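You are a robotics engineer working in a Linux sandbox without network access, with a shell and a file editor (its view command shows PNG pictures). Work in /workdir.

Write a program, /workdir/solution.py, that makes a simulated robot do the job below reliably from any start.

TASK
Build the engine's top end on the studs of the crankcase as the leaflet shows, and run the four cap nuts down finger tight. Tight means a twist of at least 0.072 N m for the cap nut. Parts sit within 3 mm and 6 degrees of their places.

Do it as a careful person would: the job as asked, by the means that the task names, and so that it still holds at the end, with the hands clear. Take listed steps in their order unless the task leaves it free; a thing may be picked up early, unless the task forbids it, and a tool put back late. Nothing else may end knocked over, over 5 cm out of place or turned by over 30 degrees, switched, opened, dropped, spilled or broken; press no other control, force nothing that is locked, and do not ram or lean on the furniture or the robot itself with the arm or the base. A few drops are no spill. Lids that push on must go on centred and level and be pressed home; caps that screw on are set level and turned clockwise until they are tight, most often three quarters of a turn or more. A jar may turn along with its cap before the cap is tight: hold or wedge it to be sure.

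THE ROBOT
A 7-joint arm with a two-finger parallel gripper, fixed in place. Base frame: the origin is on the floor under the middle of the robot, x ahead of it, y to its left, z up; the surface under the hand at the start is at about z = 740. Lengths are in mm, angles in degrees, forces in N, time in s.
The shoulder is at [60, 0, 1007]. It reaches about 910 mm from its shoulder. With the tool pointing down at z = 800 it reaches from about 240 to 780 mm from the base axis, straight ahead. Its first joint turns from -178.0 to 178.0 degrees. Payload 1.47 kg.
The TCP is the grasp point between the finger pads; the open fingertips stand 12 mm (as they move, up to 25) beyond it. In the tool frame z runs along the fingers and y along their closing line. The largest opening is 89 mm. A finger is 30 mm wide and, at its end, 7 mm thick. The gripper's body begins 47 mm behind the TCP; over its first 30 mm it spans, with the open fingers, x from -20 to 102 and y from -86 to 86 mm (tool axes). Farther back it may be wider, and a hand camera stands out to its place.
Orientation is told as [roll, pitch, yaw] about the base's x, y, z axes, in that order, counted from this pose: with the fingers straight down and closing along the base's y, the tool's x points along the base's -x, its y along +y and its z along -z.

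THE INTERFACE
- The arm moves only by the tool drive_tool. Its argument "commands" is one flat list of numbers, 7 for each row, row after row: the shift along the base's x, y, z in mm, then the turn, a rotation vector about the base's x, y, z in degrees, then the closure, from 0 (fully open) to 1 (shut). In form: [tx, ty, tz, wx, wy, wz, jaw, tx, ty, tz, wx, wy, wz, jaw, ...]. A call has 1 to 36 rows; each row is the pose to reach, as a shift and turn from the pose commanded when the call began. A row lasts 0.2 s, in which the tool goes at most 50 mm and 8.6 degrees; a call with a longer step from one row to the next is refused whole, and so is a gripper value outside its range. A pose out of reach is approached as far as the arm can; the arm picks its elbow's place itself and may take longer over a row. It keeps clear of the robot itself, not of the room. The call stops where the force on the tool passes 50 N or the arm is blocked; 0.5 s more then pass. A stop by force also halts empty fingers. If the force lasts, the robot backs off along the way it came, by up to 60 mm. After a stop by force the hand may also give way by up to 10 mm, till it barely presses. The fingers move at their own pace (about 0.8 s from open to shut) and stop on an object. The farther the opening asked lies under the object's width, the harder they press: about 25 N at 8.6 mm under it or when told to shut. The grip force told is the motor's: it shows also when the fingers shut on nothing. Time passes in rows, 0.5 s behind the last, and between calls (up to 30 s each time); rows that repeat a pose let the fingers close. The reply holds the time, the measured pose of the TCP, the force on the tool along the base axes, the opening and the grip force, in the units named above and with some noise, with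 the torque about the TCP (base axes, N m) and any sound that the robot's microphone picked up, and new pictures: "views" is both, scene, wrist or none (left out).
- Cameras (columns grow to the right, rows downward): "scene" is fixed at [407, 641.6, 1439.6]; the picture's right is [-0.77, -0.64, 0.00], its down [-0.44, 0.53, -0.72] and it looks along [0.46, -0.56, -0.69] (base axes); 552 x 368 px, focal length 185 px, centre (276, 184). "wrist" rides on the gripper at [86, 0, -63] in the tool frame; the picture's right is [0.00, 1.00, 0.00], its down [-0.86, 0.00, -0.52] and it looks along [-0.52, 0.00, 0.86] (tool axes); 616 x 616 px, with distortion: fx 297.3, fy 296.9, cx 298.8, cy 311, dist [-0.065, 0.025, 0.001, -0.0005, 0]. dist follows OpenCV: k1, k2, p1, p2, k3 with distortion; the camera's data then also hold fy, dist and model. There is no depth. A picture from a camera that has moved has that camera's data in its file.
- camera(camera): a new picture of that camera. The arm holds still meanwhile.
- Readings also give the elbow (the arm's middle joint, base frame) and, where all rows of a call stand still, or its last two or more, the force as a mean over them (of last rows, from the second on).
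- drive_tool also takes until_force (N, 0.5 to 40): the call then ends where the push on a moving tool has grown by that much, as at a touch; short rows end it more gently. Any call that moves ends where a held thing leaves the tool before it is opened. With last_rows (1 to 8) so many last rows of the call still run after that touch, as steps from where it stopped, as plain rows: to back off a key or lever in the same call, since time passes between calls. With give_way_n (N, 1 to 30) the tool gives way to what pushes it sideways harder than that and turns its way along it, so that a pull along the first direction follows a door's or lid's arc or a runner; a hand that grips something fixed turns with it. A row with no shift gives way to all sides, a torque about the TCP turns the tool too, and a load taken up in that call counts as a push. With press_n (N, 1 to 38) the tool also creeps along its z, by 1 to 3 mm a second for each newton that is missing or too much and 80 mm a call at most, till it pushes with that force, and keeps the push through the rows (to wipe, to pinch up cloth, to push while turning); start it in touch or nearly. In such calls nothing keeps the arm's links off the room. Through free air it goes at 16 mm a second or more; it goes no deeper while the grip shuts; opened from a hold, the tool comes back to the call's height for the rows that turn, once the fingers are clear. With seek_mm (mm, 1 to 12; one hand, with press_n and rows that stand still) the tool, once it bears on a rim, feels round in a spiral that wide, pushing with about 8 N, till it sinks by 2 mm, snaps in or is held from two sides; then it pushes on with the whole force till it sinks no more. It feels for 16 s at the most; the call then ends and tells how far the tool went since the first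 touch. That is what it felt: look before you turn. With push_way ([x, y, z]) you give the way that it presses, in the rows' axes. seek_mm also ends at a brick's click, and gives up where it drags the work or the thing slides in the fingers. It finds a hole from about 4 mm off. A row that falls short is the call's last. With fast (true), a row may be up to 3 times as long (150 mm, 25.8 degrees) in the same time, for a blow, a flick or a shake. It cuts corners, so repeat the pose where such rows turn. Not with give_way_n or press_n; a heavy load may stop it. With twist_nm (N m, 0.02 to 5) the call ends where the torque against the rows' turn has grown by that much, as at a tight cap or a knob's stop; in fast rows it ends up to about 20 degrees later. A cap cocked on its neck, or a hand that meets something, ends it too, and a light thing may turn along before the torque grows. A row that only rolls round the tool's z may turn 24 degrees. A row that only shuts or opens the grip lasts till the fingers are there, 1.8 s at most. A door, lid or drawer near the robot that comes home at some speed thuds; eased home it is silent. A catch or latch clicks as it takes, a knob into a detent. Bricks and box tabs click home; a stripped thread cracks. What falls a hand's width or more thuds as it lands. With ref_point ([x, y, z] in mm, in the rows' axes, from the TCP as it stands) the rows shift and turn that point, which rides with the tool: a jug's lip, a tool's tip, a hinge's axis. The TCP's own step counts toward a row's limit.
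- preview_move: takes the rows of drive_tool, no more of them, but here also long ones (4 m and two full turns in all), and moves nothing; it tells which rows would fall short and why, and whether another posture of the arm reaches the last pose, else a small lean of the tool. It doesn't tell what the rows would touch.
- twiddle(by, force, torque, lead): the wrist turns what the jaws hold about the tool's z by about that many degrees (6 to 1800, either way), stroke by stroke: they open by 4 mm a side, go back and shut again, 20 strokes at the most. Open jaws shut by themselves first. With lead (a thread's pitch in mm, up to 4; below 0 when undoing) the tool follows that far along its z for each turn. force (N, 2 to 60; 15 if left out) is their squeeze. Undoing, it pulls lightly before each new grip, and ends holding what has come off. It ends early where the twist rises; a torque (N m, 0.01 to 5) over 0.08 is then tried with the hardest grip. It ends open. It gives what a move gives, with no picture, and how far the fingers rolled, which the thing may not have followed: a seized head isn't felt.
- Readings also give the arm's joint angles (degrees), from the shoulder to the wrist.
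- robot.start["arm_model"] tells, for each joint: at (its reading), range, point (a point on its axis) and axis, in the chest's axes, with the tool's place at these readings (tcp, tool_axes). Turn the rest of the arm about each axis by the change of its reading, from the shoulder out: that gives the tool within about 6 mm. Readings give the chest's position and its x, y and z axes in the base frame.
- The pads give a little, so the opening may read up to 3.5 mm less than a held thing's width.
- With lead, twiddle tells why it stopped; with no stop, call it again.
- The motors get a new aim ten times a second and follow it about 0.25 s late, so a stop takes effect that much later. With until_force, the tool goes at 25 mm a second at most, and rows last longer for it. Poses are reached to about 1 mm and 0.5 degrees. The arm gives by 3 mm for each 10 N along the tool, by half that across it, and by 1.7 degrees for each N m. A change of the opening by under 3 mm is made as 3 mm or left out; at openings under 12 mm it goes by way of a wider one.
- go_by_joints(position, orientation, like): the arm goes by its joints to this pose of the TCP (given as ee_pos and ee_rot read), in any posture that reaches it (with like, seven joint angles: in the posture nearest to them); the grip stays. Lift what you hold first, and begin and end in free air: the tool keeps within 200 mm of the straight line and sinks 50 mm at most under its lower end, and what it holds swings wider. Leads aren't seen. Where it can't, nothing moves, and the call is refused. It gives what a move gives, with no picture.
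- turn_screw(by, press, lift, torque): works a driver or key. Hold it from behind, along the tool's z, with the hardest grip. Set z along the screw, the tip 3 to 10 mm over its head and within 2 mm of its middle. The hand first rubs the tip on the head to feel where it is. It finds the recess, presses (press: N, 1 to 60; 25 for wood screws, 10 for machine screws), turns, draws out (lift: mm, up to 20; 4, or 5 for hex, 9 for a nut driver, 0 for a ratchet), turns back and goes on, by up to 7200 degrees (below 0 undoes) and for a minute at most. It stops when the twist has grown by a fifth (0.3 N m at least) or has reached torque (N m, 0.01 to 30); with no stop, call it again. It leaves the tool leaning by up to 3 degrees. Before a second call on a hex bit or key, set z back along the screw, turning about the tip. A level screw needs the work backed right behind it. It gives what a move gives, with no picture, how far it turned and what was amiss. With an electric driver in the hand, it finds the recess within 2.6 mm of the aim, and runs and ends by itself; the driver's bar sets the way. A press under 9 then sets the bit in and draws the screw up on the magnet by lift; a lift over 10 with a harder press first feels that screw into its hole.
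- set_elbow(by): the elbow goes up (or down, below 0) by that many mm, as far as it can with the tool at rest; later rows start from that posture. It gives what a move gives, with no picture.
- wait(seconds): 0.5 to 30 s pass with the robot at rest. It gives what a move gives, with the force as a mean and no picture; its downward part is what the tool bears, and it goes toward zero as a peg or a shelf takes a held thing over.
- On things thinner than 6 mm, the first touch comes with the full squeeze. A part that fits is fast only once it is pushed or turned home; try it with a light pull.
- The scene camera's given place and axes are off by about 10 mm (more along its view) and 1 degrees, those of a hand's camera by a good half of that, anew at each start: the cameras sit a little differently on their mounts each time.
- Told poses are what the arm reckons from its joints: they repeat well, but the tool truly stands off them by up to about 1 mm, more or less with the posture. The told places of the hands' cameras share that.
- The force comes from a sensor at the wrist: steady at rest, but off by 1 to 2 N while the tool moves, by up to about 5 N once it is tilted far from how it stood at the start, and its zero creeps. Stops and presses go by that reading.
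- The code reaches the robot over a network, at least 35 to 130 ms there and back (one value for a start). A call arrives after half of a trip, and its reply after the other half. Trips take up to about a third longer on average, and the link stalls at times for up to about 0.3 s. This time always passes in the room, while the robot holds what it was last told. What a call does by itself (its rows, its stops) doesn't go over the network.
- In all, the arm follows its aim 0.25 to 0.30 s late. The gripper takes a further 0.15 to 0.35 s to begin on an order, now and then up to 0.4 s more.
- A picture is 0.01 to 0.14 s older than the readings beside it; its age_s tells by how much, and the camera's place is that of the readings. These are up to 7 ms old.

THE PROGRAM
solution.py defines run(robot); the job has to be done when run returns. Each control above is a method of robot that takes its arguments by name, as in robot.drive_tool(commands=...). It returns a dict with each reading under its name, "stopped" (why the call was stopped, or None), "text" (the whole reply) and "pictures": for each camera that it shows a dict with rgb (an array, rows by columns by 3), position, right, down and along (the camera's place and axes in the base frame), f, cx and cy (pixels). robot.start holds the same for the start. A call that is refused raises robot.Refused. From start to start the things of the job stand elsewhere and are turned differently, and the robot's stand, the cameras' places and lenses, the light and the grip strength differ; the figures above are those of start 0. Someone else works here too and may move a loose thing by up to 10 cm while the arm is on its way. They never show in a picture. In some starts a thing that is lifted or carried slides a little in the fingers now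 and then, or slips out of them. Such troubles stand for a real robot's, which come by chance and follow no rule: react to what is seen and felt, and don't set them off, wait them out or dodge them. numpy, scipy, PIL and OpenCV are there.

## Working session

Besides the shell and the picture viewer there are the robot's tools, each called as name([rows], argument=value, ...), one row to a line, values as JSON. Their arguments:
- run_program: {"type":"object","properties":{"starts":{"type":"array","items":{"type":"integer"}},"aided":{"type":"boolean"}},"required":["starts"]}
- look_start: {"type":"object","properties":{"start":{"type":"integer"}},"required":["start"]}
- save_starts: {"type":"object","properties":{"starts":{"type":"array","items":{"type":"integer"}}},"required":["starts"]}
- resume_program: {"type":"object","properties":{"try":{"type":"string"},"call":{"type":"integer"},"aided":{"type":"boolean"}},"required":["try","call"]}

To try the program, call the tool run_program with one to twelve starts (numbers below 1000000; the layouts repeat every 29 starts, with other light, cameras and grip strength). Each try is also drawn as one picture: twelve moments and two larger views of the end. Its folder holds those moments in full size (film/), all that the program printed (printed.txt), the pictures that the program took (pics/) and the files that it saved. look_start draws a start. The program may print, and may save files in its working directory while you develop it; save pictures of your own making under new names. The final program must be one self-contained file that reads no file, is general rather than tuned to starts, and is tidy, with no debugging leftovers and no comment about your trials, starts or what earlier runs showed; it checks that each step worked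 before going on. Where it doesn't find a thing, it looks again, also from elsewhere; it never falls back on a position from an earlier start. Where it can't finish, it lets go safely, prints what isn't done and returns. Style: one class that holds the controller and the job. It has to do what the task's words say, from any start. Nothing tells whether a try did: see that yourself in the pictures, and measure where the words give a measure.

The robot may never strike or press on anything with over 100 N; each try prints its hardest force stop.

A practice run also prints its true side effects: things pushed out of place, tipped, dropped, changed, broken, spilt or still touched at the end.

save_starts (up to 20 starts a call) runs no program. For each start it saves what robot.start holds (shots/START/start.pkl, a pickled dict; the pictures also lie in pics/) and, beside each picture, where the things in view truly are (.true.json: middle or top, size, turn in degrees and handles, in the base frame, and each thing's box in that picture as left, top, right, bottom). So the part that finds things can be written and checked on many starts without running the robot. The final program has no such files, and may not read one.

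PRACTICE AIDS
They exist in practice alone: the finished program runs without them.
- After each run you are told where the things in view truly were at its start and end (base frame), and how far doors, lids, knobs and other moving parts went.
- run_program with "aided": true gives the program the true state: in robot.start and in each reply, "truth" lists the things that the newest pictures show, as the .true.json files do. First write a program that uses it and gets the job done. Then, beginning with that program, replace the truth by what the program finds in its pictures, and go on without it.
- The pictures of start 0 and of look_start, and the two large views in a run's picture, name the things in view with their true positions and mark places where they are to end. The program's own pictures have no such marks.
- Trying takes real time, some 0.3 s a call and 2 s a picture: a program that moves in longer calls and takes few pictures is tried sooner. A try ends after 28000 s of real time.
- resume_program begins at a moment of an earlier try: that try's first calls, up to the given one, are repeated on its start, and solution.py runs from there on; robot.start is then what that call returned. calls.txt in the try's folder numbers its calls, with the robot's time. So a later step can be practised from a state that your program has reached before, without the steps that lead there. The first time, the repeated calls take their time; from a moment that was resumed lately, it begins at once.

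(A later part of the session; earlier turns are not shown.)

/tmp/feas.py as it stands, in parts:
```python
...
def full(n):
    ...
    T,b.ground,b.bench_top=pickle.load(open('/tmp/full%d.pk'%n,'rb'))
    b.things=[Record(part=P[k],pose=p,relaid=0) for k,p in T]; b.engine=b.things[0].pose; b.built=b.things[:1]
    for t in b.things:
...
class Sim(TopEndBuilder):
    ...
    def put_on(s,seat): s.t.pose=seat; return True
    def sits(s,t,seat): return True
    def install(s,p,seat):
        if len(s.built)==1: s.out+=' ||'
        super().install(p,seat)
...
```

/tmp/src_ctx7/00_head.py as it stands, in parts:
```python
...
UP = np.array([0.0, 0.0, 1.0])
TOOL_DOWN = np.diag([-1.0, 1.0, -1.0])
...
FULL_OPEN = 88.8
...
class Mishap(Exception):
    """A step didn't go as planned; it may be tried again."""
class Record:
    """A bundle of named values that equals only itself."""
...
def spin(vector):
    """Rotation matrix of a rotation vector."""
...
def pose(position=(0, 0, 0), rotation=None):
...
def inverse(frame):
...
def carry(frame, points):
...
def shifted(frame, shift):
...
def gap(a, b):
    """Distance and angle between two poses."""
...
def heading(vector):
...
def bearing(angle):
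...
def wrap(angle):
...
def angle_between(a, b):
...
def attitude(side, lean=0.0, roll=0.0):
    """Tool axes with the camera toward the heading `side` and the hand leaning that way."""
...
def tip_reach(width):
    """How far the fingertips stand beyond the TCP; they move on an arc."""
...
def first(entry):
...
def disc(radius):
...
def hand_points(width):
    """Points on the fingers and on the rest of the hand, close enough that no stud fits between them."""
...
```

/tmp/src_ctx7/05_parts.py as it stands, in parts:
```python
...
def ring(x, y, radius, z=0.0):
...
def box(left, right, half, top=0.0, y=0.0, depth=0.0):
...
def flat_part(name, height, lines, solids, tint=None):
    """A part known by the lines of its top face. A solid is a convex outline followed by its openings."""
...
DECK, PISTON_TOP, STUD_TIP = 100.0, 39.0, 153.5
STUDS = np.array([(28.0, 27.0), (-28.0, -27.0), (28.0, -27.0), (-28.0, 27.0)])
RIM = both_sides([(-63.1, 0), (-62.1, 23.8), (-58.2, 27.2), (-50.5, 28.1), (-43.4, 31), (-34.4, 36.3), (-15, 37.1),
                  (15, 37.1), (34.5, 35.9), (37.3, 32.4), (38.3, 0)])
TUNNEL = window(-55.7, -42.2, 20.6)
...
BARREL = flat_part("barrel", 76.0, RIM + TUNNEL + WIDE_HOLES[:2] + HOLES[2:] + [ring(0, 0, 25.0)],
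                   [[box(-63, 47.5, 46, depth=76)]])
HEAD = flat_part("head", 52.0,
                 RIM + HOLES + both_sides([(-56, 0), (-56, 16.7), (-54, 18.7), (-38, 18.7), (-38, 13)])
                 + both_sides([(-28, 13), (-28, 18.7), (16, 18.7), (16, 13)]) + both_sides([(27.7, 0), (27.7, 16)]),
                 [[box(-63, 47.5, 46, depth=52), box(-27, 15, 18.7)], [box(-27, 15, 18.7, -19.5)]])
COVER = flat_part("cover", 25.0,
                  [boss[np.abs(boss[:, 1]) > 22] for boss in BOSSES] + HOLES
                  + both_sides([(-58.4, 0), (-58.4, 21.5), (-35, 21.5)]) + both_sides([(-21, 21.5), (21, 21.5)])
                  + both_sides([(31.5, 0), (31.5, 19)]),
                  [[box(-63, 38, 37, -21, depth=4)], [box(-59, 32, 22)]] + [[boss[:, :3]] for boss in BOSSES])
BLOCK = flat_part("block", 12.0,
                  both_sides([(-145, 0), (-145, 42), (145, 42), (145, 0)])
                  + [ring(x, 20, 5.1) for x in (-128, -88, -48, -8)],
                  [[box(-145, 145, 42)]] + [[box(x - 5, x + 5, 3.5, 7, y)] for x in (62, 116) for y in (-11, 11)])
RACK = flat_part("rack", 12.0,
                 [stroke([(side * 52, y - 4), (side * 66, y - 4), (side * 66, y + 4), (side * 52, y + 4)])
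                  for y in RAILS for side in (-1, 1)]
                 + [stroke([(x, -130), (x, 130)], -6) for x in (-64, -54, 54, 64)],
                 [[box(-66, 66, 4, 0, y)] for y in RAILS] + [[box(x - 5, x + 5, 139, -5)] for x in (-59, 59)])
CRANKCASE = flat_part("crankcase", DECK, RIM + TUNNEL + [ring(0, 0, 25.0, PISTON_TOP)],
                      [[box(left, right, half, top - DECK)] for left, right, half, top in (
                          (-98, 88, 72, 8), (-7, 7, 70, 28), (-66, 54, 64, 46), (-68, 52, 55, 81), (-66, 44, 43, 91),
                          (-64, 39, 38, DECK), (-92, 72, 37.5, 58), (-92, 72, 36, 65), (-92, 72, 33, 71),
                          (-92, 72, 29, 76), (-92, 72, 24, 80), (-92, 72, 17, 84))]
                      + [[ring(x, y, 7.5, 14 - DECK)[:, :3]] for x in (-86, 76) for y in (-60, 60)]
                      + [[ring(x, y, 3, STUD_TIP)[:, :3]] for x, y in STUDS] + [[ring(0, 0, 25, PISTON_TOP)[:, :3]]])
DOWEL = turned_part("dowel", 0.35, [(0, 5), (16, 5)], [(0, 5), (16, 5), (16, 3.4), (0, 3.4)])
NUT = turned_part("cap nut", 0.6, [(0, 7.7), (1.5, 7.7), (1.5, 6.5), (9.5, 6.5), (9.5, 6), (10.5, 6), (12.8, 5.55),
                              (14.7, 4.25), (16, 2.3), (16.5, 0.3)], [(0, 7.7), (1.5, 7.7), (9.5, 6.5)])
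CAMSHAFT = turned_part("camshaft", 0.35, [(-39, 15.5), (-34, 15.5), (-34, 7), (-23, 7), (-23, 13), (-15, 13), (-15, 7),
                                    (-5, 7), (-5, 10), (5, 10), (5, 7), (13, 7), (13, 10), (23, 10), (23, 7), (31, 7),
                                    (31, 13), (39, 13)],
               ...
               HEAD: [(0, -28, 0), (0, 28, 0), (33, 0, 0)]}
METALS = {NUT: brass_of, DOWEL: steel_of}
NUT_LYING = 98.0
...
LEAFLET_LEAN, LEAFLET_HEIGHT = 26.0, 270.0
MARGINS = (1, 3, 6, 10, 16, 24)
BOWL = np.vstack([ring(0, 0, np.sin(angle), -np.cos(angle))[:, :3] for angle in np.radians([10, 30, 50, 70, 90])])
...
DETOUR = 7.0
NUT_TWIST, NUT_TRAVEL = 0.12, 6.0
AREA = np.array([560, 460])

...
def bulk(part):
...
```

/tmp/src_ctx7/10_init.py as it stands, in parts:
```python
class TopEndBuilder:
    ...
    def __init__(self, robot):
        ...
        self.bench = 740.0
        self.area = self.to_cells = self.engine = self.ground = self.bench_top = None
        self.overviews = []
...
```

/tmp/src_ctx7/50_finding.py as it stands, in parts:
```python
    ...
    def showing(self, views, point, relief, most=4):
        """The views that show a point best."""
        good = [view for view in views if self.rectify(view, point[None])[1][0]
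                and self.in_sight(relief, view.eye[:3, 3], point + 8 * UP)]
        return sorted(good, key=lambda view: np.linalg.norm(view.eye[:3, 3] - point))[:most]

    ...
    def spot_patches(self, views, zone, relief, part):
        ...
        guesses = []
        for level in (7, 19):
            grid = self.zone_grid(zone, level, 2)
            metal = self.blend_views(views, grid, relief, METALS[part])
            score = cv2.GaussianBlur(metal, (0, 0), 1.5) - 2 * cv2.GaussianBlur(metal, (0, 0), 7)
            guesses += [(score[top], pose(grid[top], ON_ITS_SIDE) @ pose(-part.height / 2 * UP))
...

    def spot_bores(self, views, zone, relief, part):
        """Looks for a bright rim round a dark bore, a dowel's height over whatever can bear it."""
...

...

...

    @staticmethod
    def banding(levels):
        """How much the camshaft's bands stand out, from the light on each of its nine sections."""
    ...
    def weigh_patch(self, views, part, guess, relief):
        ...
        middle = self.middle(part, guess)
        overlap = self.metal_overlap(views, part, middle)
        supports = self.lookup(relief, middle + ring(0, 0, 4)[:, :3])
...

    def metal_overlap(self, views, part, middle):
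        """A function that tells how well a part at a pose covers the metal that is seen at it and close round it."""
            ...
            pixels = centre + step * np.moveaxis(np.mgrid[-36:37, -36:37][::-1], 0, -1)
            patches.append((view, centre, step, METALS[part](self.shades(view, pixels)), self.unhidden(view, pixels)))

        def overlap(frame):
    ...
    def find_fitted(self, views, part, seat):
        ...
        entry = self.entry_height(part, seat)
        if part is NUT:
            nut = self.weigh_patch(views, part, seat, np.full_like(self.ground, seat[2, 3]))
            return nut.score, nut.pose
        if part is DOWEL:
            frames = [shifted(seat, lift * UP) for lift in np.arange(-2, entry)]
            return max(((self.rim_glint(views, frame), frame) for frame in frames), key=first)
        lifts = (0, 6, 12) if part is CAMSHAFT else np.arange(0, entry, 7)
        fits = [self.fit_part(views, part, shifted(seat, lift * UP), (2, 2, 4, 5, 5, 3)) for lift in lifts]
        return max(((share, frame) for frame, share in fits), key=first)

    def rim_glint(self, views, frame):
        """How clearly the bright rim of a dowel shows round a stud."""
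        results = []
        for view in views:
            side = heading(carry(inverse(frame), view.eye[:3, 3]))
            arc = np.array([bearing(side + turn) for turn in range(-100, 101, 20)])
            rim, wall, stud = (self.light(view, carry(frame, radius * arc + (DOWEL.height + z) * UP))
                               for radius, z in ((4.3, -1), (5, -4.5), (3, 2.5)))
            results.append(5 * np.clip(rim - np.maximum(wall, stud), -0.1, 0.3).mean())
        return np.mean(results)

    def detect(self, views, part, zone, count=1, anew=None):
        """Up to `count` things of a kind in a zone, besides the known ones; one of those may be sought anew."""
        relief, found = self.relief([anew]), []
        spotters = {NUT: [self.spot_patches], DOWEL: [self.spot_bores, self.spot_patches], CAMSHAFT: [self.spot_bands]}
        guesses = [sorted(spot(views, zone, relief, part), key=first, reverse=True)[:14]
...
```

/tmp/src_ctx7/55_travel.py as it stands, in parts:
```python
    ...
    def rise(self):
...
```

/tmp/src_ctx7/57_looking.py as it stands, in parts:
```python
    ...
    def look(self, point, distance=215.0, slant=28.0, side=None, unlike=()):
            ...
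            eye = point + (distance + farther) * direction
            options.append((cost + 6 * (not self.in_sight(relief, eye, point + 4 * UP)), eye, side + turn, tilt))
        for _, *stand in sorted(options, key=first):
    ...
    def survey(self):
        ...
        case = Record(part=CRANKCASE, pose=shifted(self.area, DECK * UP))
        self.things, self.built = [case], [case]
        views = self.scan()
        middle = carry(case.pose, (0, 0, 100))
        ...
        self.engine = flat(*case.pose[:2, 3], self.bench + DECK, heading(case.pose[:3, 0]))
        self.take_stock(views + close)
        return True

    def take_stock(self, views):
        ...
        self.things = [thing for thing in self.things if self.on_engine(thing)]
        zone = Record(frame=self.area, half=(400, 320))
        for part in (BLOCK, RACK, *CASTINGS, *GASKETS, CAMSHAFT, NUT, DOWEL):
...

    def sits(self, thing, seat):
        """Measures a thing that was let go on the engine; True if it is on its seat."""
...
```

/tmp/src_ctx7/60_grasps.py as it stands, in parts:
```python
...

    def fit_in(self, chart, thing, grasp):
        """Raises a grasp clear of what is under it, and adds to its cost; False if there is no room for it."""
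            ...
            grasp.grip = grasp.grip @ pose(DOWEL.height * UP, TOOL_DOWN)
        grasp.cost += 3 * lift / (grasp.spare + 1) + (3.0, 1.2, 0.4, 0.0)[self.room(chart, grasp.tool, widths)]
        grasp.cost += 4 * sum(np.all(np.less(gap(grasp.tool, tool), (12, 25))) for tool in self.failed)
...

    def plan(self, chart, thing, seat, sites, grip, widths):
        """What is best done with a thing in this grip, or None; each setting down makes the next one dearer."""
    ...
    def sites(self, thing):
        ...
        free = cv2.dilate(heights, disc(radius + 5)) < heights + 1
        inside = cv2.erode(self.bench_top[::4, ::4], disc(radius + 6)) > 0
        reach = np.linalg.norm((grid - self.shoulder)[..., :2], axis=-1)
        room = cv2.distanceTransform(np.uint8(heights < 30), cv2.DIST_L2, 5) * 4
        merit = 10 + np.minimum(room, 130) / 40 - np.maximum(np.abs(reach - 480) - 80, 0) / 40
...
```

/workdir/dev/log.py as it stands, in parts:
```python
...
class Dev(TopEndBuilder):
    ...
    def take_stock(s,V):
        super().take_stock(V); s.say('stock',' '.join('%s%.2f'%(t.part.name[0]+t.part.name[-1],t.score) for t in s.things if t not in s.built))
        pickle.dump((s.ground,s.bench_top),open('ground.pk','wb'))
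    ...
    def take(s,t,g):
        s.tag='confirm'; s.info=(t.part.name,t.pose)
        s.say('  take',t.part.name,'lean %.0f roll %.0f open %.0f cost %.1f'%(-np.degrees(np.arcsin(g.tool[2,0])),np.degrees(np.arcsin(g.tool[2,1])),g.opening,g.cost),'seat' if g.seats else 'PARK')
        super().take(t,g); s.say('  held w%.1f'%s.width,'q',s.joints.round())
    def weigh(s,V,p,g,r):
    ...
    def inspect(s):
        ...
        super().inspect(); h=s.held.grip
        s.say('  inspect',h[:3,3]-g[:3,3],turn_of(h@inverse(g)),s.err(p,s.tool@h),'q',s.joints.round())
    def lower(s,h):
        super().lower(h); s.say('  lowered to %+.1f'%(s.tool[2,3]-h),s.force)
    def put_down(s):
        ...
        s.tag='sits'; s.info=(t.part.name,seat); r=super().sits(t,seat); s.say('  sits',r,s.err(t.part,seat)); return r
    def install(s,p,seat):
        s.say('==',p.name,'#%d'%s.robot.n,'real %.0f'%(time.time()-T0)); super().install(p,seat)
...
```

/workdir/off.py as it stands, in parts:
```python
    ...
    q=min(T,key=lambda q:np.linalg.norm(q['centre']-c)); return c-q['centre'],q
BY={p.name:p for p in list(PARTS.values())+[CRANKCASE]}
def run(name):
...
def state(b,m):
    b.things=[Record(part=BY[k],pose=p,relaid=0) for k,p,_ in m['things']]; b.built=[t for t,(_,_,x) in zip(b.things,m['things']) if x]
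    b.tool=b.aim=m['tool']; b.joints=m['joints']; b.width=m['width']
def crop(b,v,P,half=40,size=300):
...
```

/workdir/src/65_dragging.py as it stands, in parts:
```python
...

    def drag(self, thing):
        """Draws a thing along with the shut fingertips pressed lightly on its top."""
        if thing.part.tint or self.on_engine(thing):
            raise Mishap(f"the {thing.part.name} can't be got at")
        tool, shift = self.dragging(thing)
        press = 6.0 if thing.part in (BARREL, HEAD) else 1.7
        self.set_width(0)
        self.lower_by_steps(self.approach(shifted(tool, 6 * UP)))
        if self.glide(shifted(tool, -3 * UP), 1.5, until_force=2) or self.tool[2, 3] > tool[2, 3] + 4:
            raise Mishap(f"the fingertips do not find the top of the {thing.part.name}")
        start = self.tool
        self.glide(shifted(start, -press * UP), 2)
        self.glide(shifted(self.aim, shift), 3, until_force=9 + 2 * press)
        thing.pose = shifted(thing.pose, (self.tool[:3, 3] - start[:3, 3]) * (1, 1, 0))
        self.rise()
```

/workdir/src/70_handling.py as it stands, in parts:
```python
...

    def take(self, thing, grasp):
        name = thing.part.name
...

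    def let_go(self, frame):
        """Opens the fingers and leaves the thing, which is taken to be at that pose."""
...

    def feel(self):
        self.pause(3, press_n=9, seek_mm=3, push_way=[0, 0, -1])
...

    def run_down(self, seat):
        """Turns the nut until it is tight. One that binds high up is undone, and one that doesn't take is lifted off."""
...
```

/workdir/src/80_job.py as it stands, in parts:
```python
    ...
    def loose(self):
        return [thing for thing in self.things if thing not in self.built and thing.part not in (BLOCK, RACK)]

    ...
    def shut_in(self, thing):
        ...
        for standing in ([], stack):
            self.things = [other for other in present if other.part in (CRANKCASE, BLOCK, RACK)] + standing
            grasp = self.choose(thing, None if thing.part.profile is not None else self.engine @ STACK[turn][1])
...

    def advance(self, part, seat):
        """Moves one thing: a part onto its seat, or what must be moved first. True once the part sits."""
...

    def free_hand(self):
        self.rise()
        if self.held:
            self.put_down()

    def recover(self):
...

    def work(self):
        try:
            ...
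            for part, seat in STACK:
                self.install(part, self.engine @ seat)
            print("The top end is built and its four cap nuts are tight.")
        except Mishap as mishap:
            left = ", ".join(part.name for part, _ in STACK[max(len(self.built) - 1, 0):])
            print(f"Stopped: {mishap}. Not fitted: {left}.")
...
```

```bash
cd /workdir; cat > /tmp/ed.py <<'E'
import re
def sub(f,a,b,n=1):
    s=open('/workdir/src/'+f).read()
    assert s.count(a)>=1,(f,a)
    assert n==0 or s.count(a)==n,(f,a,s.count(a))
    open('/workdir/src/'+f,'w').write(s.replace(a,b))
def between(f,a,b,new):
    s=open('/workdir/src/'+f).read(); i=s.index(a); j=s.index(b,i) if b else len(s)
    open('/workdir/src/'+f,'w').write(s[:i]+new+s[j:])
E
cat > /tmp/e1.py <<'E'
import sys; sys.path.insert(0,'/tmp')
from ed import *
between('05_parts.py','CRANKCASE = ','DOWEL = ','''CRANKCASE = flat_part("crankcase", DECK, RIM + TUNNEL + [ring(0, 0, 25.0, PISTON_TOP)],
                      [[box(left, right, half, top - DECK)] for left, right, half, top in (
                          (-100, 88, 72, 8), (-12, 2, 70, 38), (-62, 50, 64, 48), (-66, 52, 55, 81), (-66, 44, 43, 91),
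                          (-64, 39, 38, DECK))]
                      + [[ring(x, y, 7.5, 14 - DECK)[:, :3]] for x in (-88, 76) for y in (-60, 60)]
                      + [[ring(x, y, 3, STUD_TIP)[:, :3]] for x, y in STUDS] + [[ring(0, 0, 25, PISTON_TOP)[:, :3]]])
DRUM_SIZES, DRUM_AXIS = ((52, 74, 34), (-88, -66, 38), (-93, -88, 9)), -50.0
DRUMS = flat_part("the crankcase's round ends", 0.0, RIM,
                  [[box(left, right, radius * bearing(angle)[0], DRUM_AXIS + radius * bearing(angle + 15)[1])]
                   for left, right, radius in DRUM_SIZES for angle in range(0, 90, 15)])
FIXTURES = (CRANKCASE, DRUMS, BLOCK, RACK)
''')
sub('05_parts.py','NUT_TWIST, NUT_TRAVEL = 0.12, 6.0\nAREA = np.array([560, 460])','NUT_TWIST = 0.12\nPRESSING_WIDTH = 65.0\nAREA, SEARCHED = np.array([560, 460]), np.array([400, 320])')
sub('10_init.py','self.area = self.to_cells = self.engine = self.ground','self.area = self.to_cells = self.engine = self.drums = self.ground')
# finding
sub('50_finding.py','''        good = [view for view in views if self.rectify(view, point[None])[1][0]
                and self.in_sight(relief, view.eye[:3, 3], point + 8 * UP)]''','''        over = np.r_[point[:2], max(point[2] + 8, self.lookup(relief, point))]
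        good = [view for view in views if self.rectify(view, point[None])[1][0]
                and self.in_sight(relief, view.eye[:3, 3], over)]''')
sub('50_finding.py','for lift in np.arange(-2, entry)]','for lift in range(-2, 12)]')
sub('50_finding.py','results.append(5 * np.clip(rim','results.append(10 * np.clip(rim')
# looking
sub('57_looking.py','point + 4 * UP)), eye','point - 3 * UP)), eye')
sub('57_looking.py','''        self.things, self.built = [case], [case]
''','''        self.things = [case]
''')
sub('57_looking.py','''        self.take_stock(views + close)
''','''        self.drums = Record(part=DRUMS, pose=self.engine)
        self.things.append(self.drums)
        self.take_stock(views + close)
''')
sub('57_looking.py','half=(400, 320))','half=SEARCHED)')
between('57_looking.py','    def sits(',None,'''    def examine(self, part, seat):
        """The pose of a part that is on its seat or has stuck over it; None if the pictures show none."""
        for views in self.look_round(part, seat, 4):
            score, frame = self.find_fitted(views, part, seat)
            if score > part.least:
                return frame
        return None

    def sits(self, thing, seat):
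        off = self.middle(thing.part, thing.pose) - self.middle(thing.part, seat)
        return np.hypot(*off[:2]) < 3 and abs(off[2]) < 2.3 and angle_between(thing.pose[:3, 2], seat[:3, 2]) < 4.5
''')
# relief
s=open('/workdir/src/45_relief.py').read()
s+='''
    def drum_gap(self, points):
        """How near points come to the crankcase's round ends, which overhang its plate."""
        x, y, z = carry(inverse(self.engine), points).T
        return min(np.maximum(np.hypot(y, z - DRUM_AXIS) - radius, np.maximum(left - x, x - right)).min()
                   for left, right, radius in DRUM_SIZES)
'''
open('/workdir/src/45_relief.py','w').write(s)
# grasps
between('60_grasps.py','    def fit_in(','    def plan(','''    def fit_in(self, chart, thing, grasp, tucked):
        """Raises a grasp clear of what is under it, and adds to its cost; False if there is no room for it.

        The hand comes to a thing from above, or along its fingers if the thing is tucked under an overhang.
        """
        widths = grasp.opening, grasp.hold
        lift = max(0.0, 0.5 - self.play(chart, grasp.tool, widths, 0))
        if lift > grasp.spare + 0.5:
            return False
        grasp.tool = shifted(grasp.tool, lift * UP)
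        grasp.start = grasp.tool @ pose(-35 * UP) if tucked else shifted(grasp.tool, 25 * UP)
        grasp.grip = inverse(shifted(grasp.square, lift * UP)) @ thing.pose
        if thing.part is DOWEL and grasp.grip[2, 2] > 0:
            grasp.grip = grasp.grip @ pose(DOWEL.height * UP, TOOL_DOWN)
        room = self.room(chart, grasp.tool, widths)
        if tucked:
            hand = carry(grasp.tool, np.vstack(hand_points(round(grasp.opening))))
            room = min(room, np.searchsorted(MARGINS, self.drum_gap(hand)) - 1)
        grasp.cost += 3 * lift / (grasp.spare + 1) + CRAMPED[room]
        grasp.cost += 4 * sum(np.all(np.less(gap(grasp.tool, tool), (12, 25))) for tool in self.failed)
        return room >= 0

    def choose(self, thing, seat, without=()):
        """The best grasp, or None. Its plan leads onto the seat or, if that is better, to a free place on the bench."""
        part, chart, sites = thing.part, self.chart([thing, *without]), self.sites(thing)
        tucked = part.profile is not None and self.drum_gap(carry(thing.pose, bulk(part))) < 20
        under = self.chart([thing, self.drums, *without]) if tucked else chart
        queue = sorted((grasp.cost, rank, grasp, False) for rank, grasp in enumerate(self.grasps(thing)))
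        plans, best, tried, floor = {}, None, 0, DETOUR * (1 + thing.relaid) * (seat is None)
        while queue and not (best and (queue[0][0] + floor >= best.cost or tried > 25)):
            _, rank, grasp, fitted = heapq.heappop(queue)
            if not fitted:
                if self.fit_in(under, thing, grasp, tucked):
                    heapq.heappush(queue, (grasp.cost, rank, grasp, True))
                continue
            if self.posture(grasp.tool) is None:
                continue
            direct = grasp.exact or part not in (DOWEL, NUT)
            key = (direct, *np.round(grasp.grip[:3, 2:] * (30, 0.7)).flat) if part in (DOWEL, NUT) else rank
            if key not in plans:
                plans[key] = self.plan(chart, thing, seat if direct else None, sites, grasp.grip, grasp.widths)
                tried += best is not None
            if plan := plans[key]:
                grasp.cost, grasp.seats = grasp.cost + plan.cost, plan.seats
                stages = [(under, grasp.tool)] + [(chart, grasp.start)] * tucked
                if (not best or grasp.cost < best.cost) and all(
                        self.reachable(*stage, grasp.opening, carry(grasp.grip, bulk(part))) for stage in stages):
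                    best = grasp
        return best

''')
sub('60_grasps.py','tucked = part.profile is not None and self.drum_gap(carry(thing.pose, bulk(part))) < 20','tucked = part in (DOWEL, NUT) and bool(self.drum_gap(carry(thing.pose, bulk(part))) < 20)')
sub('05_parts.py','MARGINS = (1, 3, 6, 10, 16, 24)','MARGINS, CRAMPED = (1, 3, 6, 10, 16, 24), (3.0, 1.2, 0.4, 0.0)')
sub('60_grasps.py','''        inside = cv2.erode(self.bench_top[::4, ::4], disc(radius + 6)) > 0
''','''        inside = cv2.erode(self.bench_top[::4, ::4], disc(radius + 6)) > 0
        inside &= np.all(np.abs(self.cells(grid) - AREA) < SEARCHED - 4 * radius - 20, -1)
''')
sub('65_dragging.py','(3.0, 1.2, 0.4, 0.0)[','CRAMPED[')
between('65_dragging.py','    def drag(',None,'''    def drag(self, thing):
        """Draws a thing along with the shut fingertips pressed lightly on its top."""
        if thing.part.tint or self.on_engine(thing):
            raise Mishap(f"the {thing.part.name} can't be got at")
        tool, shift = self.dragging(thing)
        self.set_width(0)
        self.lower_by_steps(self.approach(shifted(tool, 6 * UP)))
        if self.sink(tool[2, 3] - 3, 1.5, 2) or self.tool[2, 3] > tool[2, 3] + 4:
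            raise Mishap(f"the fingertips do not find the top of the {thing.part.name}")
        count, start = int(np.linalg.norm(shift) / 3) + 1, self.tool
        self.rub(np.outer(np.r_[0, 0, 0:count + 1] / count, np.r_[shift, 0, 0, 0]), DRAG_PRESS.get(thing.part, 5))
        thing.pose = shifted(thing.pose, (self.tool[:3, 3] - start[:3, 3]) * (1, 1, 0))
        self.rise()
        self.locate(thing)

    def rub(self, rows, press, **options):
        """Runs through rows with the fingertips pressed down."""
        self.drive(rows, press_n=press, push_way=[0, 0, -1], **options)
        self.aim = self.tool

    def pressing(self, thing, seat):
        """The best pose of the hand with a corner of each fingertip on the long sides of a gasket on its seat."""
        chart, options = self.chart([thing]), []
        for side, lean, x in itertools.product((0, 180), range(-55, 56, 5), range(-16, 17, 4)):
            tool = self.pinch(carry(seat, (x, 0, 0.5)), seat[:3, :3] @ attitude(side, lean), (15 * np.sign(lean), 0),
                              PRESSING_WIDTH, PRESSING_WIDTH, 0).tool
            if all(self.leeway(chart, shifted(tool, along * seat[:3, 0]), PRESSING_WIDTH, 0) > 0 for along in (-3, 0, 3)):
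                options.append((abs(x) / 8 + abs(lean) / 15 + 2 * sum(gap(tool, old)[0] < 5 for old in self.failed), tool))
        for _, tool in sorted(options, key=first):
            if self.reachable(chart, tool, PRESSING_WIDTH):
                return tool
        raise Mishap(f"the {thing.part.name} can't be got at")

    def rub_in(self, thing, seat):
        """Works a gasket that has stuck down over the dowels, with the fingertips going round in small circles."""
        tool = self.pressing(thing, seat)
        self.failed.append(tool)
        self.set_width(PRESSING_WIDTH)
        above = shifted(tool, (carry(thing.pose, bulk(thing.part))[:, 2].max() - seat[2, 3] + 5) * UP)
        self.lower_by_steps(self.approach(above))
        phase = np.linspace(0, 6 * np.pi, 34)
        for radius in (1.2, 1.8, 2.2):
            self.sink(tool[2, 3] - 1.5, 1.5, 3)
            if self.tool[2, 3] < tool[2, 3] + 0.7:
                break
            rows = np.zeros((len(phase), 6))
            rows[:, [0, 1, 5]] = radius * np.sin(phase / 6)[:, None] ** 0.5 * np.sin(np.outer(phase, (1, 1, 1.4)) + (0, 1.57, 0))
            self.rub(rows, 4, ref_point=((seat[:3, 3] - tool[:3, 3]) * (1, 1, 0)).tolist())
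        self.rise()
''')
sub('05_parts.py','METALS = ','DRAG_PRESS = {BARREL: 20, HEAD: 20, COVER: 9}\nMETALS = ')
# handling
between('70_handling.py','    def take(','    def let_go(','''    def grip(self, thing, grasp):
        name = thing.part.name
        self.set_width(grasp.opening)
        path = self.approach(grasp.start)
        self.failed.append(grasp.tool)
        self.lower_by_steps(path)
        if not self.on_engine(thing):
            self.confirm(thing)
        if self.close_in(grasp.tool) > 2.5:
            raise Mishap(f"something is in the fingers' way to the {name}")
        self.set_width(grasp.squeeze)
        least = max(grasp.hold - 5, 0.7 * grasp.hold, grasp.squeeze + 1.2)
        if not least < self.width < grasp.hold + 7:
            self.set_width(grasp.opening)
            raise Mishap(f"the fingers did not get the {name}")
        self.things.remove(thing)
        self.held = Record(thing=thing, grip=grasp.grip, least=least, widths=grasp.widths)

    def take(self, thing, grasp):
        self.grip(thing, grasp)
        if not (self.glide(grasp.start, 5, until_force=20) and self.rise()):
            self.let_go(self.tool @ grasp.grip)
            raise Mishap(f"the {thing.part.name} does not come free")
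        self.failed.pop()

''')
between('70_handling.py','        if part is NUT:\n            self.start_nut','    def feel(','''        if part is NUT:
            self.start_nut(shifted(goal, plan.entry * UP))
            self.run_down(goal[2, 3])
        else:
            self.lower(goal[2, 3] + max(plan.fall + 10, plan.entry - 20), goal[2, 3] + plan.fall)
        self.let_go(seat)
        return True

    def sink(self, height, pace, force=5):
        """Takes the tool straight down to a height; False if it meets something first."""
        way = height - self.aim[2, 3]
        return way > -0.2 or self.glide(shifted(self.aim, way * UP), pace, until_force=force)

    def lower(self, entered, height):
        """Takes the held part onto the studs, feeling for the way in if it bears on their tips, and down them."""
        for _ in range(3):
            if self.sink(entered, 2):
                break
            self.feel()
        if self.tool[2, 3] > entered + 2:
            raise Mishap(f"the {self.held.thing.part.name} does not go onto the studs")
        if any(self.sink(height + 10, 5) for _ in range(3)):
            self.sink(height, 1.5)

''')
between('70_handling.py','    def run_down(','    @staticmethod\n    def tight','''    def run_down(self, height):
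        """Turns the nut until it is tight, with the tool at about that height.

        A nut that binds high up is undone, and one that doesn't take is lifted off.
        """
        start = self.tool[2, 3]
        for _ in range(7):
            stopped = self.turn_nut(720)
            if self.tool[2, 3] < height - 4 or stopped and self.tool[2, 3] > height + 3.5:
                break
            if stopped and self.tight(stopped):
                return
        self.turn_nut(-min(1800, 360 * (start - self.tool[2, 3] + 1)))
        self.set_width(0)
        self.check_hold()
        raise Mishap("the cap nut does not run down")

    def tighten(self, nut, seat):
        """Turns a nut that is on its stud until it is tight."""
        chart = self.chart([nut])
        grasps = [grasp for grasp in self.standing_grasps(nut) if grasp.cost == 0
                  and self.fit_in(chart, nut, grasp, False) and self.reachable(chart, grasp.tool, grasp.opening)]
        if not grasps:
            raise Mishap("a cap nut can't be got at")
        grasp = min(grasps, key=lambda grasp: grasp.cost + abs(self.solve(grasp.tool)[6]) / 200)
        self.grip(nut, grasp)
        self.failed.pop()
        self.run_down(grasp.tool[2, 3] + seat[2, 3] - nut.pose[2, 3])
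        self.let_go(seat)

''')
# job
sub('80_job.py','thing.part not in (BLOCK, RACK)]','thing.part not in FIXTURES]')
sub('80_job.py','other.part in (CRANKCASE, BLOCK, RACK)]','other.part in FIXTURES]')
between('80_job.py','    def advance(','    def free_hand(','''    def missing(self, part):
        return sum(kind is part for kind, _ in STACK) - sum(thing.part is part for thing in self.things)

    def advance(self, part, seat):
        """Moves one thing: a part onto its seat, or what must be moved first. True once the part sits."""
        if self.missing(part) and not any(map(self.on_engine, self.loose())):
            if (frame := self.examine(part, seat)) is not None:
                self.things.append(Record(part=part, pose=frame, relaid=0))
        thing = self.select(part, seat)
        if part is NUT and np.linalg.norm(thing.pose[:2, 3] - seat[:2, 3]) < 3 and self.on_engine(thing):
            self.tighten(thing, seat)
        elif self.sits(thing, seat):
            pass
        elif part.tint and self.on_engine(thing):
            self.rub_in(thing, seat)
        elif not self.move(thing, seat):
            return False
        frame = self.examine(part, seat)
        thing.pose = seat if frame is None else frame
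        if not self.sits(thing, seat):
            print(f"the {part.name} has stuck over its seat; trying again")
            return False
        thing.pose = seat
        self.built.append(thing)
        return True

''')
sub('80_job.py','''        self.rise()
        if self.held:
            self.put_down()
''','''        if self.held and not self.glide(shifted(self.aim, 12 * UP), 3, until_force=20):
            self.let_go(self.tool @ self.held.grip)
        self.rise()
        if self.held:
            self.put_down()
''')
sub('80_job.py','''                self.install(part, self.engine @ seat)
''','''                self.install(part, self.engine @ seat)
            self.recheck_nuts()
''')
sub('80_job.py','''    def work(self):''','''    def recheck_nuts(self):
        """Goes over the nuts once more, as each may have been eased by those that came after it."""
        for nut in self.built[-4:]:
            seat = nut.pose
            self.persist(lambda: self.tighten(nut, seat) or True, self.free_hand, 3)

    def work(self):''')
sub('80_job.py','STACK[max(len(self.built) - 1, 0):]','STACK[len(self.built):]')
E
python3 /tmp/e1.py && ./mk.sh
```

```text
(no output)
```

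```bash
cd /workdir; cat > /tmp/e1.py <<'E'
import sys; sys.path.insert(0,'/tmp')
from ed import *
sub('50_finding.py','''        for level in (7, 19):
            grid = self.zone_grid(zone, level, 2)
            metal = self.blend_views(views, grid, relief, METALS[part])
''','''        for level in (7, 19) if part is NUT else (5, 15):
            grid = self.zone_grid(zone, level, 2)
            metal = self.blend_views(views, grid, relief, METALS[part]) * self.open_to(part, relief, grid)
''')
sub('50_finding.py','''    def spot_bores(''','''    def open_to(self, part, relief, points):
        """Where metal that is seen may be the part's: many of the known things are as grey as a dowel."""
        return (part is NUT) | (self.lookup(relief, points) < points[..., 2] - 1.3)

    def spot_bores(''')
sub('50_finding.py','overlap = self.metal_overlap(views, part, middle)','overlap = self.metal_overlap(views, part, middle, relief)')
sub('50_finding.py','def metal_overlap(self, views, part, middle):','def metal_overlap(self, views, part, middle, relief):')
sub('50_finding.py','''            patches.append((view, centre, step, METALS[part](self.shades(view, pixels)), self.unhidden(view, pixels)))
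''','''            rays = self.sight_lines(view, pixels).reshape(*pixels.shape[:2], 3) @ view.eye[:3, :3].T
            points = view.eye[:3, 3] + rays * (middle[2] - view.eye[2, 3]) / rays[..., 2:]
            metal = METALS[part](self.shades(view, pixels)) * self.open_to(part, relief, points)
            seen = self.unhidden(view, pixels) & (part is NUT or self.in_sight(relief, view.eye[:3, 3], points))
            patches.append((view, centre, step, metal, seen))
''')
E
python3 /tmp/e1.py && ./mk.sh
python3 - <<'E'
import re
s=open('/workdir/dev/log.py').read()
s=s.replace("if t not in s.built))","if t not in s.built and hasattr(t,'score')))")
a=s.index("    def sits(");b=s.index("    def install(")
s=s[:a]+'''    def examine(s,p,seat):
        s.tag='sits'; s.info=(p.name,seat); r=super().examine(p,seat); s.say('  examined',None if r is None else s.sits(Record(part=p,pose=r),seat),s.err(p,seat)); return r
    def rub(s,rows,press,**k):
        z=s.tool[2,3]; super().rub(rows,press,**k); s.say('  rubbed z %.1f -> %.1f'%(z,s.tool[2,3]),s.force)
    def pressing(s,t,seat):
        T=super().pressing(t,seat); s.say('  pressing z %.1f lean %.0f'%(T[2,3],-np.degrees(np.arcsin(T[2,0])))); return T
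    def run_down(s,h):
        super().run_down(h); s.say('  tight at %+.1f'%(s.tool[2,3]-h))
    def recheck_nuts(s):
        s.say('== recheck #%d'%s.robot.n); super().recheck_nuts()
'''+s[b:]
s=s.replace("""    def lower(s,h):
        super().lower(h);""","""    def lower(s,e,h):
        super().lower(e,h);""")
s=s.replace("'seat' if g.seats else 'PARK')","'seat' if g.seats else 'PARK','TUCKED' if abs(g.start[2,3]-g.tool[2,3]-25)>.01 else '')")
s=s.replace("s.say('  held w%.1f'%s.width,'q',s.joints.round())","s.say('  held w%.1f'%s.width)").replace(",s.err(p,s.tool@h),'q',s.joints.round())",",s.err(p,s.tool@h))")
open('/workdir/dev/log.py','w').write(s)
s=open('/workdir/off.py').read()
s=s.replace("+[CRANKCASE]}","+[CRANKCASE,DRUMS]}")
s=s.replace("    b.tool=b.aim=m['tool']; b.joints","""    b.built=[t for t in b.built if t.part is not CRANKCASE]
    if not any(t.part is DRUMS for t in b.things): b.things.append(Record(part=DRUMS,pose=b.engine))
    b.drums=[t for t in b.things if t.part is DRUMS][0]
    b.tool=b.aim=m['tool']; b.joints""")
open('/workdir/off.py','w').write(s)
open('/workdir/dev/restore.py','w').write('''
def restore(b,name,n):
    D=pickle.load(open('/workdir/runs/%s/meta.pk'%name,'rb')); b.mount,b.told_axes,b.area,b.engine=D['mount'],D['told_axes'],D['area'],D['engine']
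    b.to_cells=shifted(inverse(b.area),(*AREA,740.))
    b.ground,b.bench_top=pickle.load(open('/workdir/runs/%s/ground.pk'%name,'rb')); BY={p.name:p for p in list(TRUE)+[CRANKCASE,DRUMS]}
    m=[m for m in D['meta'] if m['n']<=n][-1]; b.things=[Record(part=BY[k],pose=p,relaid=0) for k,p,_ in m['things']]; b.built=[t for t,(_,_,x) in zip(b.things,m['things']) if x and t.part is not CRANKCASE]
    if not any(t.part is DRUMS for t in b.things): b.things.append(Record(part=DRUMS,pose=b.engine))
    b.drums=[t for t in b.things if t.part is DRUMS][0]
    b.jaw=1-b.width/FULL_OPEN; b.scans=1; b.snap()
''')
s=open('/tmp/feas.py').read()
s=s.replace("b.built=b.things[:1]","b.built=[]; b.drums=Record(part=DRUMS,pose=b.engine); b.things.append(b.drums)")
s=s.replace("    def sits(s,t,seat): return True\n","    def examine(s,p,seat): return None\n    def recheck_nuts(s): pass\n").replace("len(s.built)==1","not s.built")
open('/tmp/feas.py','w').write(s)
E
(python3 /tmp/feas.py 1 & python3 /tmp/feas.py 18; wait); grep -n "sits\|^ *[0-9]* *take base\|take fire" runs/033_start{4,12,8}/log.txt | tail -0; for n in 4 12 8; do python3 -c "
import pickle
D=pickle.load(open('runs/033_start$n/meta.pk','rb'))
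print([(m['n'],m['info'][0]) for m in D['meta'] if m['tag']=='sits'][-2:])"; done; tail -2 runs/033_start4/calls.txt; sed -n 1,3p runs/033_start4/calls.txt; tail -1 runs/033_start4/moves.txt | cut -c1-40
```

```text
18 r604| [DRAG dowel [-78.6  46.    8.2] by [-10.1  37.7   0. ] lean 10 roll -16 2s] || dl0/6.7 dl-40/4.4 bt35/3.7 bl-10/5.1 dl0/1.8 dl12/4.2 ct0/7.0P0 ft-45/3.3 hd-20/3.2 ct-30/7.2 ct-0/1.7 cr-20r8/6.4 ct0/0.0 ct0/0.0 ct0/0.0 ct0/2.6 41s 
 1 r493| [DRAG cap nut [ 63.6 -47.5   8. ] by [ -4.8 -38.7   0. ] lean 10 roll 8 1s] dl12/12.7P0 || dl36/4.5 dl-40/4.2 bt35/3.6 bl0/3.5 dl0/0.7 dl0/1.1 ft-45/3.4 hd0/0.4 ct0/0.6 ct-0/1.8 cr10/1.8 ct0/0.0 ct0/10.4P0 ct0/0.0 ct12/11.0P0 ct0/0.0 ct0/16.2P120 ct15/17.8P20 ct0/0.2 74s 
[(249, 'base gasket'), (254, 'base gasket')]
[(189, 'base gasket'), (193, 'base gasket')]
[(398, 'fire ring gasket'), (400, 'fire ring gasket')]
527 1342.2 s go_by_joints
528 1343.0 s drive_tool
1 0.8 s drive_tool
2 3.7 s go_by_joints
3 4.5 s drive_tool
528 drive_tool 1 {'views': 'wrist'} t 13
```

```bash
cd /workdir; cat > /tmp/a.py <<'E'
import sys; sys.path.insert(0,'/tmp')
from feas import *
n=int(sys.argv[1]); b=full(n)
t=min((t for t in b.things if t.part in(NUT,DOWEL)),key=lambda t:b.drum_gap(carry(t.pose,bulk(t.part))))
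print(t.part.name,carry(inverse(b.engine),t.pose[:3,3]),b.drum_gap(carry(t.pose,bulk(t.part))))
chart=b.chart([t]); under=b.chart([t,b.drums]); k=[0,0,0,0,0]; ok=[]
for g in b.grasps(t):
    k[0]+=1
    if b.play(under,g.tool,(g.opening,g.hold),0)>-g.spare: k[1]+=1
    if b.fit_in(under,t,g,True):
        k[2]+=1
        r=(b.posture(g.tool) is not None,b.reachable(under,g.tool,g.opening),b.reachable(chart,g.start,g.opening))
        ok.append((g.cost,np.degrees(np.arcsin(g.tool[2,:2])),wrap(heading(g.tool[:3,0])-heading(b.engine[:3,0])),g.opening,r,b.play(chart,g.start,(g.opening,),0)))
print(k)
for o in sorted(ok,key=first)[:10]: print(o)
E
python3 /tmp/a.py 1; python3 /tmp/a.py 18
```

```text
cap nut [ 64.3 -50.9 -92.2] 20.074539489427515
[5904, 0, 0, 0, 0]
dowel [-73.4  46.4 -91.3] 10.565445287195132
[5904, 0, 0, 0, 0]
```

```bash
cd /workdir; cat > /tmp/sdf.py <<'E'
from off import *
def boxd(P,l,r,h,top,rad=0):
    q=np.c_[np.maximum(l-P[:,0],P[:,0]-r),np.abs(P[:,1])-h,P[:,2]-top]+rad
    return np.linalg.norm(np.maximum(q,0),axis=1)+np.minimum(q.max(1),0)-rad
def sdf(P,rad):
    D={'bench':P[:,2],'plate':boxd(P,-100,88,72,8),'cheek':boxd(P,-62,50,63,48),'body':boxd(P,-66,52,55,86,rad),'deck':boxd(P,-64,39,38,100)}
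    D['drum']=np.min([np.maximum(np.hypot(P[:,1],P[:,2]-50)-R,np.maximum(l-P[:,0],P[:,0]-r)) for l,r,R in DRUM_SIZES],0)
    D['bolt']=np.min([np.maximum(np.hypot(P[:,0]-x,np.abs(P[:,1])-60)-7.5,P[:,2]-14) for x in(-88,76)],0)
    D['stud']=np.maximum(np.hypot(np.abs(P[:,0])-28,np.abs(P[:,1])-27)-3,P[:,2]-253.5)
    return D
b=TopEndBuilder
def clear(T,w,rad,det=False):
    f,bd=hand_points(w); F=sdf(carry(T,f),rad); B=sdf(carry(T,bd),rad)
    d={k:min(F[k].min(),B[k].min()-2) for k in F}
    return d if det else min(d.values())
if __name__=='__main__':
 for name,xy,key,hold in (('nut',(64.3,-50.9),8.5,13),('dowel',(-73.4,46.4),13,10)):
  for rad in (0,12):
   for play in (7,4):
    R=[]
    for side,lean,x,roll in itertools.product(range(0,360,10),(0,6,-6,12,-12,18,-18,24,-24,30,-30,36,-40,-50,-60,-70),(0,6,-6,11,-11,13,-13),(0,10,-10,20,-20,30,-30)):
        if bearing(side)[:2]@np.sign(xy)*lean<-3: continue
        g=b.pinch(np.array([*xy,8+key]),attitude(side,lean),(x,2),hold+play,hold,0,roll=roll)
        w=round(hold+play+abs(roll)/6)
        tips=carry(g.tool,[(a,c*(w/2+7),tip_reach(w)-e) for a in(-15,15) for c in(1,-1) for e in (0,30)])
        if min(v.min() for v in sdf(tips,rad).values())<-1.5: continue
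        R.append((clear(g.tool,w,rad),side,lean,x,roll,g.tool,w))
    R.sort(key=lambda r:-r[0]); print(name,'rad',rad,'play',play,len(R),sum(r[0]>1 for r in R))
    for r in R[:4]:
        d=clear(r[5],r[6],rad,True); print('   %.1f'%r[0],r[1:5],sorted((round(v,1),k) for k,v in d.items())[:3])
E
time python3 /tmp/sdf.py | sed 's/np.float64//g'
```

```text
nut rad 0 play 7 705 3
   1.7 (320, 6, -13, 0) [((1.7), 'cheek'), ((2.0), 'bolt'), ((3.0), 'drum')]
   1.5 (320, 12, -13, 0) [((1.5), 'cheek'), ((1.6), 'plate'), ((2.0), 'bolt')]
   1.1 (320, 6, -13, 10) [((1.1), 'cheek'), ((1.2), 'plate'), ((3.3), 'bolt')]
   0.8 (330, 6, -13, 10) [((0.8), 'bolt'), ((0.9), 'plate'), ((1.1), 'drum')]
nut rad 0 play 4 996 0
   1.0 (320, 6, -13, 10) [((1.0), 'plate'), ((1.2), 'cheek'), ((1.9), 'bolt')]
   0.8 (320, 6, -13, -10) [((0.8), 'bolt'), ((0.9), 'plate'), ((2.0), 'cheek')]
   0.7 (190, -70, -13, -20) [((0.7), 'cheek'), ((1.0), 'bolt'), ((1.2), 'drum')]
   0.7 (320, 12, -11, 0) [((0.7), 'bolt'), ((1.0), 'cheek'), ((1.4), 'plate')]
nut rad 12 play 7 705 3
   1.7 (320, 6, -13, 0) [((1.7), 'cheek'), ((2.0), 'bolt'), ((3.0), 'drum')]
   1.5 (320, 12, -13, 0) [((1.5), 'cheek'), ((1.6), 'plate'), ((2.0), 'bolt')]
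   1.1 (320, 6, -13, 10) [((1.1), 'cheek'), ((1.2), 'plate'), ((3.3), 'bolt')]
   0.8 (330, 6, -13, 10) [((0.8), 'bolt'), ((0.9), 'plate'), ((1.1), 'drum')]
nut rad 12 play 4 1023 0
   1.0 (320, 6, -13, 10) [((1.0), 'plate'), ((1.2), 'cheek'), ((1.9), 'bolt')]
   0.8 (320, 6, -13, -10) [((0.8), 'bolt'), ((0.9), 'plate'), ((2.0), 'cheek')]
   0.7 (190, -70, -13, -20) [((0.7), 'cheek'), ((1.0), 'bolt'), ((1.2), 'drum')]
   0.7 (320, 12, -11, 0) [((0.7), 'bolt'), ((1.0), 'cheek'), ((1.4), 'plate')]
dowel rad 0 play 7 269 0
   -1.1 (140, 24, -13, 0) [((-1.1), 'body'), ((-0.6), 'cheek'), ((-0.6), 'drum')]
   -1.4 (140, 18, -13, 0) [((-1.4), 'drum'), ((-1.1), 'body'), ((-0.5), 'cheek')]
   -1.6 (140, 18, -13, -10) [((-1.6), 'drum'), ((-0.8), 'cheek'), ((-0.7), 'body')]
   -1.6 (320, -18, 13, 10) [((-1.6), 'drum'), ((-0.8), 'cheek'), ((-0.7), 'body')]
dowel rad 0 play 4 318 0
   -1.2 (140, 18, -13, -10) [((-1.2), 'drum'), ((-0.9), 'body'), ((-0.3), 'plate')]
   -1.2 (320, -18, 13, 10) [((-1.2), 'drum'), ((-0.9), 'body'), ((-0.3), 'plate')]
   -1.3 (140, 18, -13, 0) [((-1.3), 'body'), ((-1.2), 'bolt'), ((-1.2), 'drum')]
   -1.5 (140, 24, -13, 0) [((-1.5), 'bolt'), ((-1.4), 'body'), ((-0.3), 'plate')]
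dowel rad 12 play 7 277 0
   -0.6 (140, 24, -13, 0) [((-0.6), 'cheek'), ((-0.6), 'drum'), ((-0.3), 'plate')]
   -1.4 (140, 18, -13, 0) [((-1.4), 'drum'), ((-0.5), 'cheek'), ((0.2), 'bolt')]
   -1.6 (140, 18, -13, -10) [((-1.6), 'drum'), ((-0.8), 'cheek'), ((0.0), 'plate')]
   -1.6 (320, -18, 13, 10) [((-1.6), 'drum'), ((-0.8), 'cheek'), ((0.0), 'plate')]
dowel rad 12 play 4 346 0
   -1.2 (140, 18, -13, -10) [((-1.2), 'drum'), ((-0.3), 'plate'), ((0.0), 'cheek')]
   -1.2 (320, -18, 13, 10) [((-1.2), 'drum'), ((-0.3), 'plate'), ((0.0), 'cheek')]
   -1.2 (140, 18, -13, 0) [((-1.2), 'bolt'), ((-1.2), 'drum'), ((0.4), 'cheek')]
   -1.5 (140, 18, -13, 10) [((-1.5), 'cheek'), ((-1.0), 'bolt'), ((-0.3), 'plate')]
real	0m28.224s
user	0m28.168s
sys	0m0.131s
```

```bash
cd /workdir; cat > /tmp/a.py <<'E'
from off import *
C=[]
for n in (1,2,10,8,18,12,4,5):
    b=run('033_start%d'%n)
    for m in b.M:
        eye=(m['told']@b.mount); P=carry(b.engine,(0,0,-70)); d=carry(inverse(b.engine),eye[:3,3])+(0,0,70); loc=carry(inverse(eye),P)
        if loc[2]>0 and np.hypot(*loc[:2])<0.9*loc[2] and abs(d[1])>100:
            C.append(((abs(d[1])-62)/np.linalg.norm(d)**2,np.sign(d[1]),n,m,b))
C.sort(key=lambda c:-c[0]); ims=[]
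for q,s,n,m,b in C[:60]:
    v=getview(b,m); F=b.engine@pose((0,62*s,-65),spin((90,0,0)))
    if b.rectify(v,b.lattice(F,95,30,5))[1].mean()<0.97: continue
    ims.append(rect(b,v,F,105,35,.25)); print(n,m['n'],s,carry(inverse(b.engine),v.eye[:3,3]))
    if len(ims)==6: break
save('a',tile(ims,2))
E
python3 /tmp/a.py
```

```text
1 974 -1.0 [  47.97 -227.11   61.9 ]
1 1323 -1.0 [  52.8  -227.23   62.58]
1 1048 -1.0 [  56.97 -229.75   62.31]
1 1410 -1.0 [  72.85 -230.18   62.49]
2 48 1.0 [  4.87 210.23 102.71]
8 47 1.0 [-126.81  221.67  101.49]
```

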